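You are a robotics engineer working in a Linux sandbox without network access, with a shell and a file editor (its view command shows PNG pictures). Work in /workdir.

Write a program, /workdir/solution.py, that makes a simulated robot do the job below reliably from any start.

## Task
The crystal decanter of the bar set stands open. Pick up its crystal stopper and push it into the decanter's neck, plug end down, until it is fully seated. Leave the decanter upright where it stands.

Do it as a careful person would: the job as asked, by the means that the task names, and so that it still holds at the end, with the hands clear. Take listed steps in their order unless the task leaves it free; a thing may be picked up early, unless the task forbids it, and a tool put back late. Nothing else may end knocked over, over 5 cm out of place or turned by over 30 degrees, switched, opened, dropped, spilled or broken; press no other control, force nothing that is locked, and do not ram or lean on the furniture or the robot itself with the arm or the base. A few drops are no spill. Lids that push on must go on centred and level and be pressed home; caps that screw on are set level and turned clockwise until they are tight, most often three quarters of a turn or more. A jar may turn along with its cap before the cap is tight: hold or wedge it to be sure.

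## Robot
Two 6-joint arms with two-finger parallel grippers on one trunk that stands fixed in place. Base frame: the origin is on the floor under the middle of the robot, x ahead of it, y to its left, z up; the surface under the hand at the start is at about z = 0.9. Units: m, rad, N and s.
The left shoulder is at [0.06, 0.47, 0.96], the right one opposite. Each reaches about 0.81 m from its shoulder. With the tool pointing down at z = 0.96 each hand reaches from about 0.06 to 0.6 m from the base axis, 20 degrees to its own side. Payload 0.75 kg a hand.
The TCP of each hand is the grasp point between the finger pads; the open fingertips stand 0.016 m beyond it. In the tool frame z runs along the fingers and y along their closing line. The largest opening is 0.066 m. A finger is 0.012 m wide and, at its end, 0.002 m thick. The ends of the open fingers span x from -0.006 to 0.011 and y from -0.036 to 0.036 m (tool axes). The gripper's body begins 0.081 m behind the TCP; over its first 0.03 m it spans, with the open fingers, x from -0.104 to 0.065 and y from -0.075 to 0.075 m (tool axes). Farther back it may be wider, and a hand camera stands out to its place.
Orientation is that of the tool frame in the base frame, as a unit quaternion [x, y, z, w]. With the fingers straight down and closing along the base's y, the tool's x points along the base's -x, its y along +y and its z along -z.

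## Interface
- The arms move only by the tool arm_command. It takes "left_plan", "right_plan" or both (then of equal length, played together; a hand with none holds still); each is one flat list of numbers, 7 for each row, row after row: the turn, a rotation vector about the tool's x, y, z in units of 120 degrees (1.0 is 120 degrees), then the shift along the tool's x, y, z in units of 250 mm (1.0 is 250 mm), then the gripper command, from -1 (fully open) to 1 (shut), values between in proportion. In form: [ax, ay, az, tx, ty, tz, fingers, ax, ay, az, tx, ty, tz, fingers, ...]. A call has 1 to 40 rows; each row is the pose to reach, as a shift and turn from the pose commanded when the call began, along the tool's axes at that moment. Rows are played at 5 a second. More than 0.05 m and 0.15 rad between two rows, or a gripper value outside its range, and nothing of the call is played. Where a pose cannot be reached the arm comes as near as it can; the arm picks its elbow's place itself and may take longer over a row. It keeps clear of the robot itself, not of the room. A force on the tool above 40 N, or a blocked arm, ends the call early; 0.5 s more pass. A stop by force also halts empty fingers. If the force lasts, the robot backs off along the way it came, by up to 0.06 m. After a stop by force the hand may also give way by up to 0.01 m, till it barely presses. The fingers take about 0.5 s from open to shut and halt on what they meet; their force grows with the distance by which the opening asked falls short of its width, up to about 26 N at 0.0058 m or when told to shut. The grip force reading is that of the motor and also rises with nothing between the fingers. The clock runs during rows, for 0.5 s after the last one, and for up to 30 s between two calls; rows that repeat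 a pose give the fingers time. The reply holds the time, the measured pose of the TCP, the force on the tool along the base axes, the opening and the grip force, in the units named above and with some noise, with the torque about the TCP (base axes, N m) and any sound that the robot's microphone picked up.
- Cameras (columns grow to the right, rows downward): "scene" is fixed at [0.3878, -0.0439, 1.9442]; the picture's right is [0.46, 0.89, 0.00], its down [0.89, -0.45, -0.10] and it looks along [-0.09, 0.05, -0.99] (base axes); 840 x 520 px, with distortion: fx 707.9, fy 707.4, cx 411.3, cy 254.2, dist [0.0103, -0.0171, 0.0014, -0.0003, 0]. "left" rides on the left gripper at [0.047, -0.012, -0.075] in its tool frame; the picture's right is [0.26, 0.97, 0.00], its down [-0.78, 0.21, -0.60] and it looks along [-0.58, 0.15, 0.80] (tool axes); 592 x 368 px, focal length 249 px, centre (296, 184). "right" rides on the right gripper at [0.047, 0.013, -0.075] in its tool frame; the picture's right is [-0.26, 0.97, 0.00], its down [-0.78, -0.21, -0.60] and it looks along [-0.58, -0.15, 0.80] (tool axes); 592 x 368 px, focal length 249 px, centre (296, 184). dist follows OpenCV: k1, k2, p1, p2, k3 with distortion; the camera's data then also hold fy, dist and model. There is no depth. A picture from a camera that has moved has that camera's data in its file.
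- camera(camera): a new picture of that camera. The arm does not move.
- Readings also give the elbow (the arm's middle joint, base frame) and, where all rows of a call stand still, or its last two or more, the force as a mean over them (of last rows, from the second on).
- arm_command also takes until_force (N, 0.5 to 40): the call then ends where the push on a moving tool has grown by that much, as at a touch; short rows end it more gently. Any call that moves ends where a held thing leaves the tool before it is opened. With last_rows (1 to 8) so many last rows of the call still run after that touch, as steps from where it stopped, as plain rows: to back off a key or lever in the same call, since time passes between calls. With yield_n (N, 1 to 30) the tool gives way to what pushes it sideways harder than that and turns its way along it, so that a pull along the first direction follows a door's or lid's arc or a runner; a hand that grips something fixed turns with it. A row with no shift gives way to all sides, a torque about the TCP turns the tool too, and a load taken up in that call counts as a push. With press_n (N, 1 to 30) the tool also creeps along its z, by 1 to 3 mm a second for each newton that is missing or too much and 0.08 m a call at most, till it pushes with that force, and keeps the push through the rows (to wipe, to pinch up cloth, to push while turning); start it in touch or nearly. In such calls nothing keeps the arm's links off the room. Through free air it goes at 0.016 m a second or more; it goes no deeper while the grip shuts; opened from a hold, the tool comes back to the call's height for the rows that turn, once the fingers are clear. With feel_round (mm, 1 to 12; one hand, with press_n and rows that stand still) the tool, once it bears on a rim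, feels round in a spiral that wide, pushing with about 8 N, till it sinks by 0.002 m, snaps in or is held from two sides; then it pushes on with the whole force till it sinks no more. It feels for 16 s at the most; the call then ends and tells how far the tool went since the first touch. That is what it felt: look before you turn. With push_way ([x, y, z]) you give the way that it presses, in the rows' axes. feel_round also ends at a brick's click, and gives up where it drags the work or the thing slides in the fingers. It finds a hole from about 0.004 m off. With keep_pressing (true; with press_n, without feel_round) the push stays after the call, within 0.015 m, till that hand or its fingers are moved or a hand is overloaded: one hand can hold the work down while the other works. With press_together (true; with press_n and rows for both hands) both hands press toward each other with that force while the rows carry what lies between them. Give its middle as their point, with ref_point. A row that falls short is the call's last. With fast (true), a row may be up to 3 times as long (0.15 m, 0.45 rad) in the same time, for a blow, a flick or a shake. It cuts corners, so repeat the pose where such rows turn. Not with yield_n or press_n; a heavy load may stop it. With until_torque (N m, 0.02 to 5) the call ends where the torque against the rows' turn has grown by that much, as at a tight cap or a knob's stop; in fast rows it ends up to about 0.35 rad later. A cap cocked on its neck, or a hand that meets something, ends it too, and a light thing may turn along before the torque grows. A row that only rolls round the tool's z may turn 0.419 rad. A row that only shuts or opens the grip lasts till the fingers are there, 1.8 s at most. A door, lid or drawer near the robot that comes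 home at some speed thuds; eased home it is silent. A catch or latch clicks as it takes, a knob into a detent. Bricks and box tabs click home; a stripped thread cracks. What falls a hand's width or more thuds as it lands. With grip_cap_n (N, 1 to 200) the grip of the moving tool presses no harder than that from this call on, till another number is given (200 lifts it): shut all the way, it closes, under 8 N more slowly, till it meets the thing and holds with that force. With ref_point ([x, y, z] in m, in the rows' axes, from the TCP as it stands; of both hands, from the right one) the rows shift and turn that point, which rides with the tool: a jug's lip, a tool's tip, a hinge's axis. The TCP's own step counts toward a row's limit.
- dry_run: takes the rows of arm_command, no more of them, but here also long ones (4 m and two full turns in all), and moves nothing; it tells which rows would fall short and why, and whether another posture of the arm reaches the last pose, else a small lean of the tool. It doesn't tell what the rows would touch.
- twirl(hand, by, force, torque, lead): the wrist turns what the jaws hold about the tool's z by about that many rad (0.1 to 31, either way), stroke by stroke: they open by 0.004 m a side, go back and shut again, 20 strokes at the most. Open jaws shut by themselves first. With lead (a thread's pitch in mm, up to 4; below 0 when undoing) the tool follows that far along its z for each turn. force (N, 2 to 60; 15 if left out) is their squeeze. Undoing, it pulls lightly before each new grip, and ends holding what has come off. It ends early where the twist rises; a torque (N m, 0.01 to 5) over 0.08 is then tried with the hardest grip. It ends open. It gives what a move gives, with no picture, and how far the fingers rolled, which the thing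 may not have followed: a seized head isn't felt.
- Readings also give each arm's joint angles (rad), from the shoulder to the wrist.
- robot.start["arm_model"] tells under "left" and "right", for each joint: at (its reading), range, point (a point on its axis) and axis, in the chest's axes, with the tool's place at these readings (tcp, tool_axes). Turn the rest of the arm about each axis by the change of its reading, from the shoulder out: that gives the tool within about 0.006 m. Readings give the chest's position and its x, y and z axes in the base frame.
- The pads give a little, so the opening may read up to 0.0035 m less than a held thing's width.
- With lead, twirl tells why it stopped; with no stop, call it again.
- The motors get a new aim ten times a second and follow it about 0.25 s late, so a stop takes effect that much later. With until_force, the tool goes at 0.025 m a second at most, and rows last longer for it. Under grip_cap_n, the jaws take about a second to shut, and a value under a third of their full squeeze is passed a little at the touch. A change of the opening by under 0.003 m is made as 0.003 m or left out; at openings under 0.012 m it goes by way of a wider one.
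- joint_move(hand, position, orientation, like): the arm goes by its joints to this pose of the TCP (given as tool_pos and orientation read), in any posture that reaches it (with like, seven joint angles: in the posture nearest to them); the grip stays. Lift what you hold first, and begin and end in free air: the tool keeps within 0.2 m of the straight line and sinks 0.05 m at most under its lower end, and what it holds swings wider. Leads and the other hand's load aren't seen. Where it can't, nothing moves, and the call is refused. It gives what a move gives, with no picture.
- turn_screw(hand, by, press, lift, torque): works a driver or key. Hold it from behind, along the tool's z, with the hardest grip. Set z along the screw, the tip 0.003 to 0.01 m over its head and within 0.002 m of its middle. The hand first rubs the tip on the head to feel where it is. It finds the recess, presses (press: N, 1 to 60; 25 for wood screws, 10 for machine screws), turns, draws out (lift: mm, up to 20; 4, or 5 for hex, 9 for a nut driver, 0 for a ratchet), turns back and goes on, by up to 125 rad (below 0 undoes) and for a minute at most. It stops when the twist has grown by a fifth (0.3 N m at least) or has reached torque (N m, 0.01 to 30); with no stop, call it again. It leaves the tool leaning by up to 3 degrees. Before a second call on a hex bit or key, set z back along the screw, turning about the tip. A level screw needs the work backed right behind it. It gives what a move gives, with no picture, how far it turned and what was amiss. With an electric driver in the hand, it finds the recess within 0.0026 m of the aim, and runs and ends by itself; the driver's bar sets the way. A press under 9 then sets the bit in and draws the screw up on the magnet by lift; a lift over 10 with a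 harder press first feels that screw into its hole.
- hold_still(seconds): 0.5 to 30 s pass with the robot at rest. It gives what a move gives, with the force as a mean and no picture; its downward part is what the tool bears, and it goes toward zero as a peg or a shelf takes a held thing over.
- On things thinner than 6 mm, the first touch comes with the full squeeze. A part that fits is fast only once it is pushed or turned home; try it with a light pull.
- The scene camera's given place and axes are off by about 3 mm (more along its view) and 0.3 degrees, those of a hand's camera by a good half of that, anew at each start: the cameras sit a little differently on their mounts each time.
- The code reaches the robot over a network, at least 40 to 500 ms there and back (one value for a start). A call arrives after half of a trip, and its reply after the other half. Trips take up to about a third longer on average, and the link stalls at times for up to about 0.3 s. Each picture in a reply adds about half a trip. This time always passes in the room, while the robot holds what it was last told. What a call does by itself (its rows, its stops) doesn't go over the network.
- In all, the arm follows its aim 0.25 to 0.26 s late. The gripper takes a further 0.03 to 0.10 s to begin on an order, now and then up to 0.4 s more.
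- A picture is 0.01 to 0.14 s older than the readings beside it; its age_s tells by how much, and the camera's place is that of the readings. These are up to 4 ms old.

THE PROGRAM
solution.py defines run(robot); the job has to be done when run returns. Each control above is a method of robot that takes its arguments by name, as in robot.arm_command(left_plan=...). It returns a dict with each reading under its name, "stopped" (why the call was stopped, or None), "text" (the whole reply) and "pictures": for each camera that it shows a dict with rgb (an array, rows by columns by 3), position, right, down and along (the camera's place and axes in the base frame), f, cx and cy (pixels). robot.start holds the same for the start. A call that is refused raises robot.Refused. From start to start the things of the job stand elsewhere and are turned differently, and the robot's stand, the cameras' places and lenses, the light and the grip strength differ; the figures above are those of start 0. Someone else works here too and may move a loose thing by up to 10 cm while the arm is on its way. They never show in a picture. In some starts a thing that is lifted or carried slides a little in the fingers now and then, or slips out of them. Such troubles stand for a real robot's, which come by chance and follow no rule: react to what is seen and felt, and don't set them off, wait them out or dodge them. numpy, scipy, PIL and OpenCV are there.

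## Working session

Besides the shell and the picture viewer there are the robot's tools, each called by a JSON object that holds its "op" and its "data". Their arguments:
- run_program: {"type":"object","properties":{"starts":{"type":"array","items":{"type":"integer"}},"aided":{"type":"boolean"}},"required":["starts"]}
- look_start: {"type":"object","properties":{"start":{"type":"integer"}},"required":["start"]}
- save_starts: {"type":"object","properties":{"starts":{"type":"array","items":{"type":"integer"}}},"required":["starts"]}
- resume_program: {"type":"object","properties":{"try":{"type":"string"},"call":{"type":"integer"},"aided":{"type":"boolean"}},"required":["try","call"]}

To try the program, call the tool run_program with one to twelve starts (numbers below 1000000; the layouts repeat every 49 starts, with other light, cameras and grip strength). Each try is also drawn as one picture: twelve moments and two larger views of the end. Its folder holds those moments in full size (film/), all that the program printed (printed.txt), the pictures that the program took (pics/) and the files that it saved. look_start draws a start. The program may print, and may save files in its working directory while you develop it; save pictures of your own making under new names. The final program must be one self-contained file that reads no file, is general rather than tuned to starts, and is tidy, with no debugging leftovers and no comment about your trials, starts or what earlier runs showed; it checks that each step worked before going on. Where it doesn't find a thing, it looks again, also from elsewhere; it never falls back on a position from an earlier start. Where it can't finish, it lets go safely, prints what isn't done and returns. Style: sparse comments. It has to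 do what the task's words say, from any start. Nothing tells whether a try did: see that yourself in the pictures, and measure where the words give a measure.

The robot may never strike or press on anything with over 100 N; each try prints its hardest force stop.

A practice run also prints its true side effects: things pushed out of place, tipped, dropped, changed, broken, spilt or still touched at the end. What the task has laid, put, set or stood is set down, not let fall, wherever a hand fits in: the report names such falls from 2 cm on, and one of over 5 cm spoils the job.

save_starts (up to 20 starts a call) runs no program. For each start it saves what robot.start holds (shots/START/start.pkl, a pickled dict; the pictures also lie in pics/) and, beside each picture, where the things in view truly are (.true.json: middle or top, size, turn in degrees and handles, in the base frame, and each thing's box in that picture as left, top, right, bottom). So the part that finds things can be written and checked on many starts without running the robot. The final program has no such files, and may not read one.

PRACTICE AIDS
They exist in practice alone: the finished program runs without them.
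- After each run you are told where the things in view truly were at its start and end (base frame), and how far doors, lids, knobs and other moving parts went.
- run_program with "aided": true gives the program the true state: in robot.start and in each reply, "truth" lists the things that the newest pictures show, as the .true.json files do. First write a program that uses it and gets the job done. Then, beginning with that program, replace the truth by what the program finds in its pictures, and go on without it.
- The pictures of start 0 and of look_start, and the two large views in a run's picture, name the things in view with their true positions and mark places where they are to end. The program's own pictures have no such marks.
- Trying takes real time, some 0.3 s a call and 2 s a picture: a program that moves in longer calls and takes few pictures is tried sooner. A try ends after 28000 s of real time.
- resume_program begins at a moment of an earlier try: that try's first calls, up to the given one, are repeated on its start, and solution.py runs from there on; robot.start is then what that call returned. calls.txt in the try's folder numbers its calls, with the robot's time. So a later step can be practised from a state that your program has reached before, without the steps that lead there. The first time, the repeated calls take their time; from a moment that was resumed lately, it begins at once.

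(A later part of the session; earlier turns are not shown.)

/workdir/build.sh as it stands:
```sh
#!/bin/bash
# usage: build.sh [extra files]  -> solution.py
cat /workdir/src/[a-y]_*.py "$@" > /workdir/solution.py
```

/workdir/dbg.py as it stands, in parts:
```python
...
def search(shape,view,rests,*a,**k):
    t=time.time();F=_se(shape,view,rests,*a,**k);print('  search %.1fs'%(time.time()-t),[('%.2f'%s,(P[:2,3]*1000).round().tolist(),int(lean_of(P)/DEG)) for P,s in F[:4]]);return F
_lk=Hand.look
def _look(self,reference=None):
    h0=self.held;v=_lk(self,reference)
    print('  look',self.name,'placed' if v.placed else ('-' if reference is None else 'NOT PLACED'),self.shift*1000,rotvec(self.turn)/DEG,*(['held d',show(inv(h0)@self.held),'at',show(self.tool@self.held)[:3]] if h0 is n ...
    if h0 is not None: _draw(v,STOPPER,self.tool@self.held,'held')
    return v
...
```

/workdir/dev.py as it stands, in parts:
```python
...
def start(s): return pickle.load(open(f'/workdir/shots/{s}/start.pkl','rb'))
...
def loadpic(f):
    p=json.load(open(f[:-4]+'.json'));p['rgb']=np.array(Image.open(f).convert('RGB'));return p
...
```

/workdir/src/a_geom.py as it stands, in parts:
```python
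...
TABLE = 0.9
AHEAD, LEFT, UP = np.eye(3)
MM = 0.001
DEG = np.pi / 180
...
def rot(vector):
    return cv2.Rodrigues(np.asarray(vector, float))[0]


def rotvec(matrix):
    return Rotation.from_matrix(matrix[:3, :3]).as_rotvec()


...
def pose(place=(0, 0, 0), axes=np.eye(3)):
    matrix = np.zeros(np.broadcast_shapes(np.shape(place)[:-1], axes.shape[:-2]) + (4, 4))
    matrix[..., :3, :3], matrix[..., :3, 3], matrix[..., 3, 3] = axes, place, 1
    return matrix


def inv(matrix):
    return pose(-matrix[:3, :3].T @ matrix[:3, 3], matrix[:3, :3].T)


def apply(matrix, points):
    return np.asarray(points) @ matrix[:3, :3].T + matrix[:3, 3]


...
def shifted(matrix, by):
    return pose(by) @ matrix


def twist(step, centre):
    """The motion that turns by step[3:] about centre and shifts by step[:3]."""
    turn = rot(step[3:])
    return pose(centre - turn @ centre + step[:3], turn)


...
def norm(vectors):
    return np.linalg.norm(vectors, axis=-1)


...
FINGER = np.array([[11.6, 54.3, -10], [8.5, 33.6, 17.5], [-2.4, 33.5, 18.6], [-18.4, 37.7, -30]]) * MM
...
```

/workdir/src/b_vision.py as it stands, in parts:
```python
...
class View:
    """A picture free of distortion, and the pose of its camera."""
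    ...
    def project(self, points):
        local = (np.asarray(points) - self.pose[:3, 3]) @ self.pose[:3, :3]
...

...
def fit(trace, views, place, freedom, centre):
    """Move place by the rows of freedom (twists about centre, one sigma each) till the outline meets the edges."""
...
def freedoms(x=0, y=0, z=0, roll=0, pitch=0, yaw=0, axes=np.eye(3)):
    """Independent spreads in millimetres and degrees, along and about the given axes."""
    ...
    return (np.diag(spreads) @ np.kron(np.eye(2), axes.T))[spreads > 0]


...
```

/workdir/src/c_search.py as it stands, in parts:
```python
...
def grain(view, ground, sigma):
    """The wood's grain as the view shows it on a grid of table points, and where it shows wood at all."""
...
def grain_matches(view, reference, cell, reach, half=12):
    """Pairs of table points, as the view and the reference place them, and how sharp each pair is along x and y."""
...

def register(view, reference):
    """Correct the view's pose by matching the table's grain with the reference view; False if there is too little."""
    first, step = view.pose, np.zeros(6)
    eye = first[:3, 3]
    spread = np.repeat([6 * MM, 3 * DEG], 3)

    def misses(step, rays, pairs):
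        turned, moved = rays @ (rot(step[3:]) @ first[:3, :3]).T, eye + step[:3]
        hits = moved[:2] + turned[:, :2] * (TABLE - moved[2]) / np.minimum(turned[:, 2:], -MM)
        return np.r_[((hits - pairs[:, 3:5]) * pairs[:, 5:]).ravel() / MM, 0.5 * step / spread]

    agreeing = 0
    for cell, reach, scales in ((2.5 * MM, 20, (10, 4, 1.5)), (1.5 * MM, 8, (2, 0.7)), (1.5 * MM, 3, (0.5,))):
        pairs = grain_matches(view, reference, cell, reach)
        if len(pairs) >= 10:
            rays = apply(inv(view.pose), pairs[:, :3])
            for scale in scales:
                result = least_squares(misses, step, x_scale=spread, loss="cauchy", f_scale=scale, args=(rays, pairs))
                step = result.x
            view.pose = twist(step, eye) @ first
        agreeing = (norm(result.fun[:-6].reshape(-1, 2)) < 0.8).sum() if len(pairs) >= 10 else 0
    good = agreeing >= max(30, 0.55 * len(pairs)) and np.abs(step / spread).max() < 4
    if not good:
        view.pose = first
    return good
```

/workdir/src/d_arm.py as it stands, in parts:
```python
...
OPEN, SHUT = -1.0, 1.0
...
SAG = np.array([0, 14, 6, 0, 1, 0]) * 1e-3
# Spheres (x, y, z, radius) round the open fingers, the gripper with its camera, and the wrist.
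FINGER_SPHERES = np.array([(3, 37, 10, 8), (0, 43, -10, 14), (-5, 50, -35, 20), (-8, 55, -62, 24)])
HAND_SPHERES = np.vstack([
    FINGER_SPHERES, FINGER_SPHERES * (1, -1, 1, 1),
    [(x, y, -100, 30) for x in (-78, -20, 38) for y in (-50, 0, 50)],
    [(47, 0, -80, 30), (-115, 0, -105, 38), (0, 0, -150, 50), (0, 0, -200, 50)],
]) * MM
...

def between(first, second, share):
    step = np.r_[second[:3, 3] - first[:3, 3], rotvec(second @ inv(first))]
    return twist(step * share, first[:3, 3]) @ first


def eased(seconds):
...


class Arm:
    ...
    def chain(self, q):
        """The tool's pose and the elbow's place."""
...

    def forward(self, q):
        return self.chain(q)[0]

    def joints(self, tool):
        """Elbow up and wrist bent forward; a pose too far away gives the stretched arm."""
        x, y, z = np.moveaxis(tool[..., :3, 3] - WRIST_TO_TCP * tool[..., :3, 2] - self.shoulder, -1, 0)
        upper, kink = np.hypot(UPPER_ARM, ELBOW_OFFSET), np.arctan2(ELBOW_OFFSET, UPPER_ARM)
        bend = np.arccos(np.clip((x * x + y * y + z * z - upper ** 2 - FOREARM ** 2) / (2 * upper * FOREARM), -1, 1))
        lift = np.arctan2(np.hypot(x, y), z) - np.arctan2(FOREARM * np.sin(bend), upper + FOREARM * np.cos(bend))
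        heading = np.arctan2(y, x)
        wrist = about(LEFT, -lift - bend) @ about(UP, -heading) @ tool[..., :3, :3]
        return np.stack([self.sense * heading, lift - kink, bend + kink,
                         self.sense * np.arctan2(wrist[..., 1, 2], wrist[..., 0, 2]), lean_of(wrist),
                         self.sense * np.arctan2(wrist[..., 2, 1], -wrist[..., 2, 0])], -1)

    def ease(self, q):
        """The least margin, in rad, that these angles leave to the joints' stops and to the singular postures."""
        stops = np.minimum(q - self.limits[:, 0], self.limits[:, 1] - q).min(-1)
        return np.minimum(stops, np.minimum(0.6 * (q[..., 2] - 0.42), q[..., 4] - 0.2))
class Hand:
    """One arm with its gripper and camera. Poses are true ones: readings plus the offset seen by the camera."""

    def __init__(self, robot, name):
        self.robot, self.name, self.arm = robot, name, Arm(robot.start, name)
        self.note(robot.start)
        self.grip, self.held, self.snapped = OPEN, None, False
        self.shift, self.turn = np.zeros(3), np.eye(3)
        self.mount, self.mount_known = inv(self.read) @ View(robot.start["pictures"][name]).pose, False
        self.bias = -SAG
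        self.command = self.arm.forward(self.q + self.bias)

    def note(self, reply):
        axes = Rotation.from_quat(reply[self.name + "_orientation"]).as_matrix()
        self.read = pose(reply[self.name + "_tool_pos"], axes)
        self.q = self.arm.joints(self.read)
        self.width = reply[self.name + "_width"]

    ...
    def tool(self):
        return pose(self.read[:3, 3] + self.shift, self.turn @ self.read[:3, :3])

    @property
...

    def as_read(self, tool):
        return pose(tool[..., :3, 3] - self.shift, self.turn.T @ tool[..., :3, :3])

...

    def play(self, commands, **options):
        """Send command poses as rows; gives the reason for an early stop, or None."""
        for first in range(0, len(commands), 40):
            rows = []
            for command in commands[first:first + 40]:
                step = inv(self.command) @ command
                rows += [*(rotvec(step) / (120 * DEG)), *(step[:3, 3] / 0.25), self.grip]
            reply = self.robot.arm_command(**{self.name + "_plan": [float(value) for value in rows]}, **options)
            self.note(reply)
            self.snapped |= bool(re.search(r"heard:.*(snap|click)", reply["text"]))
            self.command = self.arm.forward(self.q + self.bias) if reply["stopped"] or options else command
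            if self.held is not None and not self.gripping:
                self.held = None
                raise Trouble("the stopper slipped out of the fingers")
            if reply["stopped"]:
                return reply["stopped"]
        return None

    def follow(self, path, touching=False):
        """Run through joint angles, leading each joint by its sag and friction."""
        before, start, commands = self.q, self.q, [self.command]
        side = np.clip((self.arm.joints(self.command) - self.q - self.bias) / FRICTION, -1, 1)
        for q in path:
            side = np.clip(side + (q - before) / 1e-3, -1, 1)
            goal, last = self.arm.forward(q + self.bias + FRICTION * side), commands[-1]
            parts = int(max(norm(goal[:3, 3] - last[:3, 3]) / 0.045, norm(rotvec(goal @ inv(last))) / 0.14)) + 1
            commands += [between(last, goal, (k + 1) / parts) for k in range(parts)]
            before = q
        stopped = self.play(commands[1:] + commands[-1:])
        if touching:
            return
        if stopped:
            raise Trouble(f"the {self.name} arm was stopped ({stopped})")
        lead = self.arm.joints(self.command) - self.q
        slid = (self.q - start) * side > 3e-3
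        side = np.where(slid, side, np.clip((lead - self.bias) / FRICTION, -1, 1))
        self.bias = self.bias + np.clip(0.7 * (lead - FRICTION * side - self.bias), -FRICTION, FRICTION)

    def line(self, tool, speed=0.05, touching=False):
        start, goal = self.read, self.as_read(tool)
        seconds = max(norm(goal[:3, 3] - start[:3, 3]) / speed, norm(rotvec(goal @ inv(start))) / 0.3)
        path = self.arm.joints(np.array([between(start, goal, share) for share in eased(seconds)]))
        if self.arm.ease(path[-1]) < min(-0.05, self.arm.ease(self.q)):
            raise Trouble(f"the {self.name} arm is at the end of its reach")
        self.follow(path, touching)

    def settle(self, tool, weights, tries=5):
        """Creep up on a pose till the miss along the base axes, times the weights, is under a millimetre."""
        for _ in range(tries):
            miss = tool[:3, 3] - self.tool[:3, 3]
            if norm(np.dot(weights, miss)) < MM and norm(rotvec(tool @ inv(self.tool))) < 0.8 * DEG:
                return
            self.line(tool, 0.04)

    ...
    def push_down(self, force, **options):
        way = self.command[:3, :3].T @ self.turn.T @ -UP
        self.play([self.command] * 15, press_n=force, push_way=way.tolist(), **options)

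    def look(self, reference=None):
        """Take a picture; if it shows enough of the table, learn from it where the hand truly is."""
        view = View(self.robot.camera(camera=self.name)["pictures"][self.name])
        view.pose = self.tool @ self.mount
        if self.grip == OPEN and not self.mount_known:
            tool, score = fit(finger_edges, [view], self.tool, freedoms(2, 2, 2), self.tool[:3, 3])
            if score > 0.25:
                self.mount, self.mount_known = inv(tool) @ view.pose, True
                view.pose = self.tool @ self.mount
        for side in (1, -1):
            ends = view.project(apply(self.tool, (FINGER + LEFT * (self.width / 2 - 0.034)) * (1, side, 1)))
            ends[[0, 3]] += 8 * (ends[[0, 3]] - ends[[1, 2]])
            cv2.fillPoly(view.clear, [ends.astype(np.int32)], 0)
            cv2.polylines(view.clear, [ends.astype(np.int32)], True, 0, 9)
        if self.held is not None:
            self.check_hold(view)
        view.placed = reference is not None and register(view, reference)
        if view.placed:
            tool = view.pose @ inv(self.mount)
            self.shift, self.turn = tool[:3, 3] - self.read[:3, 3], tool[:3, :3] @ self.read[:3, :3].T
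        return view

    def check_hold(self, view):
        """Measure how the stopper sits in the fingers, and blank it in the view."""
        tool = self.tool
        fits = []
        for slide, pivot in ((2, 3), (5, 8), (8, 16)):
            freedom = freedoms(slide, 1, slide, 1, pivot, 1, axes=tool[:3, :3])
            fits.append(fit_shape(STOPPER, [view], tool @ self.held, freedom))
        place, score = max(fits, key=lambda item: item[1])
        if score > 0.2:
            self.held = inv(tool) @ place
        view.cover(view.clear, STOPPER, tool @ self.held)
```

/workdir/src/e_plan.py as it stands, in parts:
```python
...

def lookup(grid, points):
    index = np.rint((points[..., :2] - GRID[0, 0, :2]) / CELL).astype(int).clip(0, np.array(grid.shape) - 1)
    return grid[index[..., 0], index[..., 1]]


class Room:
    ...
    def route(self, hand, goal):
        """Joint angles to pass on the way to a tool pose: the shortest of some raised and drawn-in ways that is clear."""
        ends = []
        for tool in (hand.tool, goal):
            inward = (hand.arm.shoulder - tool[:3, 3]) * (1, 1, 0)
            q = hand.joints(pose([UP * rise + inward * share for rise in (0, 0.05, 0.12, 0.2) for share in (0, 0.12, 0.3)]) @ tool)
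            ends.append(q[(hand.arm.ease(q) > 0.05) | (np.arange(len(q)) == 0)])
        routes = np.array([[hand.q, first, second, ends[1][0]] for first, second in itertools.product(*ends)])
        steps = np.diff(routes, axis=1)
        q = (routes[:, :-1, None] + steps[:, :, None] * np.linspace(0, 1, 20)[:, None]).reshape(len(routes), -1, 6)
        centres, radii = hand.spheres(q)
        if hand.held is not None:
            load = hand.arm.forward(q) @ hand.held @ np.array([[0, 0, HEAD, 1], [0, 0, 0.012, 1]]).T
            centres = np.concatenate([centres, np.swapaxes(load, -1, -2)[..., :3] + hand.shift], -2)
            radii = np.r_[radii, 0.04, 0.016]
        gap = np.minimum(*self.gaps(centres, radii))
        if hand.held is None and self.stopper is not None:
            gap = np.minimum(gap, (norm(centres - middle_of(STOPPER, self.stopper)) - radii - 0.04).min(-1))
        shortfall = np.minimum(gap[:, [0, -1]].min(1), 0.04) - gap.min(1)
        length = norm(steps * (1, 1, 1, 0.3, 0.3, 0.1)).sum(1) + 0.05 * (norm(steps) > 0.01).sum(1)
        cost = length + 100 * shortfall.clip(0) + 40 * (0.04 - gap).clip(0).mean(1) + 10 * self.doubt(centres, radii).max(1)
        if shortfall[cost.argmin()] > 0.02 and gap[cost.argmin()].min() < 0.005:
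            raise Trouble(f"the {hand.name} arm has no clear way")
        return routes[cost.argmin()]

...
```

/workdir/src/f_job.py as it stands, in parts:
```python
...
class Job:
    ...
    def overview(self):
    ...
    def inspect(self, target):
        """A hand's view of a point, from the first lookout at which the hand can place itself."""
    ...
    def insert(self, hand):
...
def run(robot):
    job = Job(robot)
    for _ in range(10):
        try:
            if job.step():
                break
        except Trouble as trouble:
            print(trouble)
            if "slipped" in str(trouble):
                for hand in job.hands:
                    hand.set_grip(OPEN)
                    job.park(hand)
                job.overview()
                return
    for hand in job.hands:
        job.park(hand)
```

```bash
cd /workdir && python3 - <<'E'
c=open('src/c_search.py').read()
i=c.index('def register(')
c=c[:i]+'''def register(view, reference, freedom):
    """Match the table's grain with the reference view, moving the view by the rows of freedom (one sigma each).

    Gives the amounts of these motions and their covariance, or None if too little of the grain agrees.
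    """
    first, amounts = view.pose, np.zeros(len(freedom))
    eye = first[:3, 3]

    def misses(amounts, rays, pairs, scale):
        moved = twist(amounts @ freedom, eye) @ first
        turned = rays @ moved[:3, :3].T
        hits = moved[:2, 3] + turned[:, :2] * (TABLE - moved[2, 3]) / np.minimum(turned[:, 2:], -MM)
        miss = ((hits - pairs[:, 3:5]) * pairs[:, 5:]).ravel() / MM
        return np.r_[np.sign(miss) * scale * np.sqrt(np.log1p((miss / scale) ** 2)), amounts]

    levels = [(1.5 * MM, 8, (2, 0.7)), (1.5 * MM, 3, (0.5,))]
    if norm(freedom[:, 3:].ravel()) > 1.2 * DEG:
        levels.insert(0, (2.5 * MM, 20, (10, 4, 1.5)))
    for cell, reach, scales in levels:
        pairs = grain_matches(view, reference, cell, reach)
        rays = apply(inv(view.pose), pairs[:, :3])
        for scale in scales:
            result = least_squares(misses, amounts, args=(rays, pairs, scale))
            amounts = result.x
        view.pose = twist(amounts @ freedom, eye) @ first
    view.pose = first
    agreeing = (norm(result.fun[:2 * len(pairs)].reshape(-1, 2)) < 0.55).sum()
    if agreeing < max(25, 0.55 * len(pairs)) or norm(amounts) > 6:
        return None
    return amounts, np.linalg.inv(result.jac.T @ result.jac)
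'''
open('src/c_search.py','w').write(c)
d=open('src/d_arm.py').read()
d=d.replace('''# Spheres (x''','''# Spread of the errors in the six joint readings, the arm's place and the camera's turn; their drift between looks.
ERROR_SPREAD = np.r_[np.array([0.8, 0.4, 0.4, 3, 1.5, 2]) * DEG, np.array([5, 5, 2]) * MM, [0.3 * DEG] * 3]
ERROR_DRIFT = np.r_[[0.06 * DEG] * 3, [0.12 * DEG] * 3, [0.5 * MM] * 3, [0] * 3]
# Spheres (x''')
d=d.replace('''Poses are true ones: readings plus the offset seen by the camera."""''','''Poses are true ones: readings less the errors that the camera has shown."""''')
d=d.replace('''        self.shift, self.turn = np.zeros(3), np.eye(3)
        self.mount, self.mount_known = inv(self.read) @ View(robot.start["pictures"][name]).pose, False
''','''        self.error, self.covariance = np.zeros(12), np.diag(ERROR_SPREAD ** 2)
        self.mount, self.mount_known = inv(self.tool) @ View(robot.start["pictures"][name]).pose, False
''')
d=d.replace('''        self.read = pose(reply[self.name + "_tool_pos"], axes)
        self.q = self.arm.joints(self.read)
''','''        self.q = self.arm.joints(pose(reply[self.name + "_tool_pos"], axes))
''')
d=d.replace('''        return pose(self.read[:3, 3] + self.shift, self.turn @ self.read[:3, :3])
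''','''        return self.forward(self.q)
''')
i=d.index('    def as_read');j=d.index('    def play')
d=d[:i]+'''    def forward(self, q):
        return shifted(self.arm.forward(q + self.error[:6]), self.error[6:9])

    def joints(self, tool):
        return self.arm.joints(shifted(tool, -self.error[6:9])) - self.error[:6]

    def camera(self, error):
        return shifted(self.arm.forward(self.q + error[:6]), error[6:9]) @ pose(axes=rot(error[9:])) @ self.mount

    def spheres(self, q):
        """Centres and radii of spheres round the hand and the forearm at these joint angles."""
        tool, elbow = self.arm.chain(q + self.error[:6])
        hand = HAND_SPHERES[:, :3] @ np.swapaxes(tool[..., :3, :3], -1, -2) + tool[..., None, :3, 3]
        wrist = hand[..., -1:, :]
        forearm = wrist + (elbow[..., None, :] - wrist) * np.array([[0.2], [0.4], [0.6]])
        return np.concatenate([hand, forearm], -2) + self.error[6:9], np.r_[HAND_SPHERES[:, 3], [0.045] * 3]

'''+d[j:]
d=d.replace('''        start, goal = self.read, self.as_read(tool)
        seconds = max(norm(goal[:3, 3] - start[:3, 3]) / speed, norm(rotvec(goal @ inv(start))) / 0.3)
        path = self.arm.joints(np.array([between(start, goal, share) for share in eased(seconds)]))
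''','''        step = step_between(self.tool, tool)
        seconds = max(norm(step[:3]) / speed, norm(step[3:]) / 0.3)
        path = self.joints(np.array([between(self.tool, tool, share) for share in eased(seconds)]))
''')
d=d.replace('''def between(first, second, share):
    step = np.r_[second[:3, 3] - first[:3, 3], rotvec(second @ inv(first))]
    return twist(step * share, first[:3, 3]) @ first
''','''def step_between(first, second):
    return np.r_[second[:3, 3] - first[:3, 3], rotvec(second @ inv(first))]


def between(first, second, share):
    return twist(step_between(first, second) * share, first[:3, 3]) @ first
''')
d=d.replace('''            parts = int(max(norm(goal[:3, 3] - last[:3, 3]) / 0.045, norm(rotvec(goal @ inv(last))) / 0.14)) + 1
''','''            parts = int((norm(step_between(last, goal).reshape(2, 3)) / (0.045, 0.14)).max()) + 1
''')
d=d.replace('''            miss = tool[:3, 3] - self.tool[:3, 3]
            if norm(np.dot(weights, miss)) < MM and norm(rotvec(tool @ inv(self.tool))) < 0.8 * DEG:
''','''            miss = step_between(self.tool, tool)
            if norm(weights @ miss[:3]) < MM and norm(miss[3:]) < 0.8 * DEG:
''')
d=d.replace("self.command[:3, :3].T @ self.turn.T @ -UP","self.command[:3, :3].T @ -UP")
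i=d.index('    def look');j=d.index('    def check_hold')
d=d[:i]+'''    def look(self, reference=None):
        """Take a picture; if it shows enough of the table, learn from it where the hand truly is."""
        view = View(self.robot.camera(camera=self.name)["pictures"][self.name])
        view.pose = self.camera(self.error)
        if self.grip == OPEN and not self.mount_known:
            tool, score = fit(finger_edges, [view], self.tool, freedoms(2, 2, 2), self.tool[:3, 3])
            if score > 0.25:
                self.mount, self.mount_known = inv(tool) @ self.tool @ self.mount, True
                view.pose = self.camera(self.error)
        for side in (1, -1):
            ends = view.project(apply(self.tool, (FINGER + LEFT * (self.width / 2 - 0.034)) * (1, side, 1)))
            ends[[0, 3]] += 8 * (ends[[0, 3]] - ends[[1, 2]])
            cv2.fillPoly(view.clear, [ends.astype(np.int32)], 0)
            cv2.polylines(view.clear, [ends.astype(np.int32)], True, 0, 9)
        if self.held is not None:
            self.check_hold(view)
        view.placed = reference is not None and self.calibrate(view, reference)
        return view

    def calibrate(self, view, reference):
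        """A Kalman update of the errors from the table's grain."""
        self.covariance = self.covariance + np.diag(ERROR_DRIFT ** 2)
        slopes = np.array([step_between(view.pose, self.camera(self.error + nudge)) for nudge in np.eye(12) * 1e-4]) / 1e-4
        root = np.linalg.cholesky(self.covariance)
        match = register(view, reference, root.T @ slopes)
        if match:
            self.error, self.covariance = self.error + root @ match[0], root @ match[1] @ root.T
            view.pose = self.camera(self.error)
        return bool(match)

'''+d[j:]
open('src/d_arm.py','w').write(d)
e=open('src/e_plan.py').read()
e=e.replace("load = hand.arm.forward(q) @ hand.held","load = hand.forward(q) @ hand.held").replace("[..., :3] + hand.shift], -2)","[..., :3]], -2)")
open('src/e_plan.py','w').write(e)
g=open('dbg.py').read()
g=g.replace("h0=self.held;v=_lk(self,reference)","h0=self.held;t0=self.tool;v=_lk(self,reference)").replace("self.shift*1000,rotvec(self.turn)/DEG,*","step_between(t0,self.tool)/np.repeat([MM,DEG],3),*")
open('dbg.py','w').write(g)
E
cat > replay.py <<'E'
from dev import *
np.set_printoptions(precision=1,suppress=True,linewidth=200)
class Replay:
    def __init__(s,n,run):
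        s.start=start(n);s.run=run
        s.files=sorted(glob.glob(run+'/pics/*.png'))[3:]
        s.nom={h:inv(pose(s.start[h+'_tool_pos'],Rotation.from_quat(s.start[h+'_orientation']).as_matrix()))@View(s.start['pictures'][h]).pose for h in('left','right')}
        s.hands={h:Hand(s,h) for h in ('left','right')}
    def camera(s,camera): return dict(pictures={camera:s.pic})
    def load(s,f):
        s.pic=loadpic(f);n=f[:-4].split('_')[-1]
        if n=='scene': return None
        h=s.hands[n];h.q=h.arm.joints(View(s.pic).pose@inv(s.nom[n]));return h
E
cat > t8.py <<'E'
from replay import *
import sys
n=int(sys.argv[1]);R=Replay(n,sys.argv[2]);scene=None
for f in R.files[:int(sys.argv[3])]:
    h=R.load(f)
    if h is None:
        scene=scene or View(R.pic);continue
    t0=h.tool;t=time.time();v=h.look(scene)
    print(f[-13:-4],v.placed,np.round(h.q,1),step_between(t0,h.tool)/np.repeat([MM,DEG],3),h.error[:6]/DEG,'%.1f'%(time.time()-t))
E
python3 t8.py 1 runs/014_start1 30 > o0.txt & python3 t8.py 21 runs/015_start21 40 > o1.txt; wait; cat o0.txt; sed -n '1,7p;21,40p' o1.txt
```

```text
004_right True [ 0.9 -0.3  1.5  0.   1.4  0. ] [-0.1 -5.5 -2.7  0.1  2.8 -2.3] [-0.7  0.   0.   1.2  1.4  2.3] 0.6
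/009_left True [ 0.7 -0.3  1.9  0.   1.  -0. ] [ 0.  -0.4  1.   2.  -2.8 -1.2] [ 0.6 -0.   0.  -3.1 -0.8 -0.6] 0.5
/012_left True [ 0.1  0.1  1.8  0.9  1.3 -1.7] [-0.8 -0.9 -1.2  0.5  0.5 -0.2] [ 1.1  0.   0.1 -3.5 -0.8  0.1] 0.3
/019_left True [ 0.7 -0.3  1.9  0.1  1.  -0. ] [-0.1  0.  -0.1  0.   0.   0. ] [ 1.1  0.   0.  -3.6 -0.8  0.1] 0.4
/022_left True [ 0.1  0.1  1.8  0.9  1.3 -1.7] [ 0.3 -0.3  0.1 -0.   0.1 -0. ] [ 1.2  0.   0.  -3.5 -0.8  0.2] 0.3
/029_left True [ 0.7 -0.3  1.9 -0.   1.   0.1] [ 0.4  0.1 -0.1  0.1 -0.   0. ] [ 1.2  0.   0.  -3.6 -0.7  0.2] 0.4
/032_left True [ 0.2  0.1  1.7  0.8  1.3 -1.6] [-0.1 -0.5  0.1  0.   0.  -0. ] [ 1.2 -0.   0.  -3.6 -0.7  0.2] 0.4
/037_left True [ 0.4  0.1  1.8  0.9  0.9 -1.5] [-0.1  0.4 -0.2  0.   0.   0.1] [ 1.2 -0.   0.1 -3.6 -0.8  0.2] 0.3
/044_left True [ 0.8 -0.3  1.9 -0.1  1.   0.1] [-0.2 -0.1  0.  -0.  -0.  -0.1] [ 1.2 -0.   0.1 -3.6 -0.8  0.2] 0.4
/047_left True [ 0.1  0.1  1.8  0.9  1.3 -1.7] [ 0.1 -0.1  0.2 -0.  -0.  -0. ] [ 1.2 -0.   0.1 -3.6 -0.8  0.2] 0.3
/051_left True [ 0.3  0.2  1.8  1.   1.  -1.7] [ 0.2  0.1 -0.3  0.   0.   0. ] [ 1.2 -0.   0.1 -3.6 -0.8  0.2] 0.3
/058_left True [ 0.7 -0.3  1.9 -0.   1.   0.1] [-0.3  0.1 -0.1  0.  -0.   0. ] [ 1.2 -0.   0.1 -3.6 -0.8  0.2] 0.4
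/060_left True [ 0.2  0.1  1.7  0.8  1.3 -1.6] [ 0.2 -0.6  0.5 -0.1 -0.1 -0. ] [ 1.2 -0.1  0.1 -3.6 -0.8  0.2] 0.4
/066_left True [ 0.7 -0.3  1.9 -0.   1.   0.1] [-0.2  0.5 -0.2  0.   0.   0. ] [ 1.3 -0.1  0.1 -3.6 -0.7  0.2] 0.4
/069_left True [ 0.1  0.1  1.8  0.9  1.3 -1.7] [ 0.1  0.2 -0.2  0.  -0.   0. ] [ 1.2 -0.1  0.1 -3.6 -0.8  0.2] 0.3
/075_left True [ 0.7 -0.3  1.9  0.1  1.1 -0. ] [-0.5 -0.3  0.2 -0.   0.  -0. ] [ 1.3 -0.1  0.1 -3.5 -0.8  0.2] 0.4
/078_left True [ 0.2  0.1  1.7  0.8  1.3 -1.6] [ 0.3  0.2 -0.1  0.   0.  -0. ] [ 1.3 -0.   0.1 -3.6 -0.8  0.2] 0.3
/080_left True [ 0.3  0.2  1.8  0.9  1.1 -1.6] [ 0.2  0.5 -0.1 -0.   0.1  0. ] [ 1.2 -0.   0.1 -3.5 -0.8  0.3] 0.3
/082_left True [ 0.4  0.2  1.8  1.   1.  -1.7] [-0.  -0.  -0.1  0.   0.   0. ] [ 1.2 -0.   0.1 -3.5 -0.8  0.3] 0.3
/087_left True [ 0.4  0.2  1.7  0.9  1.  -1.6] [ 0.  -0.1 -0.1 -0.  -0.  -0. ] [ 1.2 -0.   0.1 -3.5 -0.8  0.3] 0.3
/089_left False [1.  0.1 1.3 0.  0.9 0. ] [0. 0. 0. 0. 0. 0.] [ 1.2 -0.   0.1 -3.5 -0.8  0.3] 0.3
/003_left True [-0.1 -0.2  2.   0.8  1.3 -1.6] [ 3.   1.   4.9 -2.7  2.   3.7] [-0.6  0.   0.   2.  -0.5  3.5] 0.6
/006_left True [ 0.6 -0.2  1.9  0.1  1.  -0.4] [-0.8 -0.6  0.5  0.1 -0.1 -0.2] [-0.3  0.1 -0.   1.8 -0.6  3.7] 0.5
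/008_left True [ 0.5 -0.1  1.7  0.4  0.9 -0.8] [ 0.4  0.4  0.2  0.  -0.1  0.1] [-0.4  0.1  0.   1.8 -0.7  3.7] 0.4
/011_left False [ 0.8 -0.4  2.   0.1  0.7 -0.3] [0. 0. 0. 0. 0. 0.] [-0.4  0.1  0.   1.8 -0.7  3.7] 0.3
/013_left True [ 1.1  0.   1.6 -0.4  0.9  0.5] [-0.9 -0.5  0.2  0.1 -0.1 -0.3] [-0.3  0.2  0.1  1.8 -0.8  3.5] 0.3
/016_left True [ 0.7  0.1  1.  -0.1  1.8  0.2] [-0.1 -0.2  0.3  0.   0.   0.3] [-0.4  0.2  0.1  1.7 -0.8  3.7] 0.4
/018_left True [ 0.2 -0.1  1.8  0.6  1.1 -1.3] [ 0.3  0.1  0.2  0.  -0.1 -0. ] [-0.4  0.2  0.1  1.7 -0.8  3.7] 0.4
/055_left True [ 1.   0.5  0.9 -0.3  1.4  0.6] [ 0.3  0.1  0.3  0.  -0.  -0. ] [-0.4  0.3  0.   1.6 -0.9  3.6] 0.4
/057_left True [ 0.6  0.2  1.5  0.5  0.9 -0.9] [-0.1 -0.   0.5 -0.1  0.  -0. ] [-0.4  0.3 -0.   1.7 -0.9  3.6] 0.4
061_right True [ 0.3 -0.5  2.   0.3  1.2 -0.6] [-2.7 -0.2  4.8  3.   0.9 -2.4] [-0.5 -0.2 -0.1  1.9 -0.4  2.4] 0.4
064_right True [ 1.   0.2  1.6 -0.   0.6 -0. ] [-2.8  1.2  3.1  0.2 -0.1 -0. ] [-0.2 -0.4 -0.2  1.5 -0.3  3. ] 0.4
066_right True [ 1.3 -0.6  2.1 -0.7  1.3  1.2] [-1.6  0.6 -1.6 -0.2  0.3  0.4] [-0.4 -0.4  0.   1.9 -0.6  2.5] 0.3
069_right True [ 0.5  0.2  1.   0.4  1.6 -0.9] [ 1.1 -0.4 -2.  -0.1  0.3 -0.4] [-0.5 -0.3  0.2  1.9 -0.8  2.8] 0.4
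071_right True [ 1.  -0.   1.7 -0.6  0.9  0.8] [ 0.1  0.6  1.2 -0.  -0.2  0.2] [-0.5 -0.3  0.2  1.7 -0.9  2.7] 0.3
074_right True [ 0.7 -0.9  2.2 -0.   1.  -0.1] [-0.7  0.1  0.5 -0.1 -0.   0.1] [-0.5 -0.3  0.1  1.8 -0.8  2.5] 0.3
076_right True [ 1.  -0.2  1.8 -0.5  1.3  1.1] [ 0.6 -0.8 -0.8  0.   0.1  0. ] [-0.6 -0.3  0.2  1.9 -0.8  2.5] 0.3
079_right True [ 1.1 -0.7  2.1 -0.3  1.   0.3] [ 0.1  0.   0.6  0.1 -0.1  0. ] [-0.6 -0.3  0.1  1.9 -0.9  2.4] 0.3
081_right True [ 0.3  0.1  1.7  0.8  1.  -1.4] [-0.9  0.3 -0.6 -0.1  0.1  0.1] [-0.6 -0.3  0.2  1.8 -0.9  2.5] 0.4
084_right True [ 1.3  0.3  1.3 -0.5  1.4  1.1] [ 0.2  0.2  0.4  0.   0.  -0.1] [-0.6 -0.3  0.1  1.9 -0.8  2.5] 0.4
086_right True [ 1.4  0.3  1.1 -0.7  1.5  1.1] [ 0.  -0.3  0.4 -0.   0.  -0.1] [-0.6 -0.3  0.1  1.9 -0.8  2.5] 0.4
088_right True [ 1.   0.5  1.  -0.2  1.1  0.2] [ 0.3  0.3  0.3 -0.  -0.   0.1] [-0.6 -0.3  0.1  1.9 -0.7  2.4] 0.4
```

```bash
cd /workdir && python3 - <<'E'
f=open('src/f_job.py').read()
f=f.replace('''                job.overview()
                return
''','''                job.overview()
                job.inspect(where)
                return
''').replace('''            if "slipped" in str(trouble):
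''','''            if "slipped" in str(trouble):
                where = next(hand for hand in job.hands if hand.grip == SHUT).tool[:3, 3] * (1, 1, 0) + UP * 0.93
''')
open('src/f_job.py','w').write(f)
E
./build.sh dbg.py
cat > summ.py <<'E'
import sys,glob,re
for d in sorted(glob.glob('runs/%s_start*'%sys.argv[1]),key=lambda d:int(d.split('start')[1])):
    L=open(d+'/printed.txt').read().split('\n')
    print('#####',d)
    pat=sys.argv[2] if len(sys.argv)>2 else r'^(==|[a-zA-Z])|call|NOT'
    for l in L:
        if re.search(pat,l): print(l[:int(sys.argv[3]) if len(sys.argv)>3 else 200])
E
```

```text
(no output)
```

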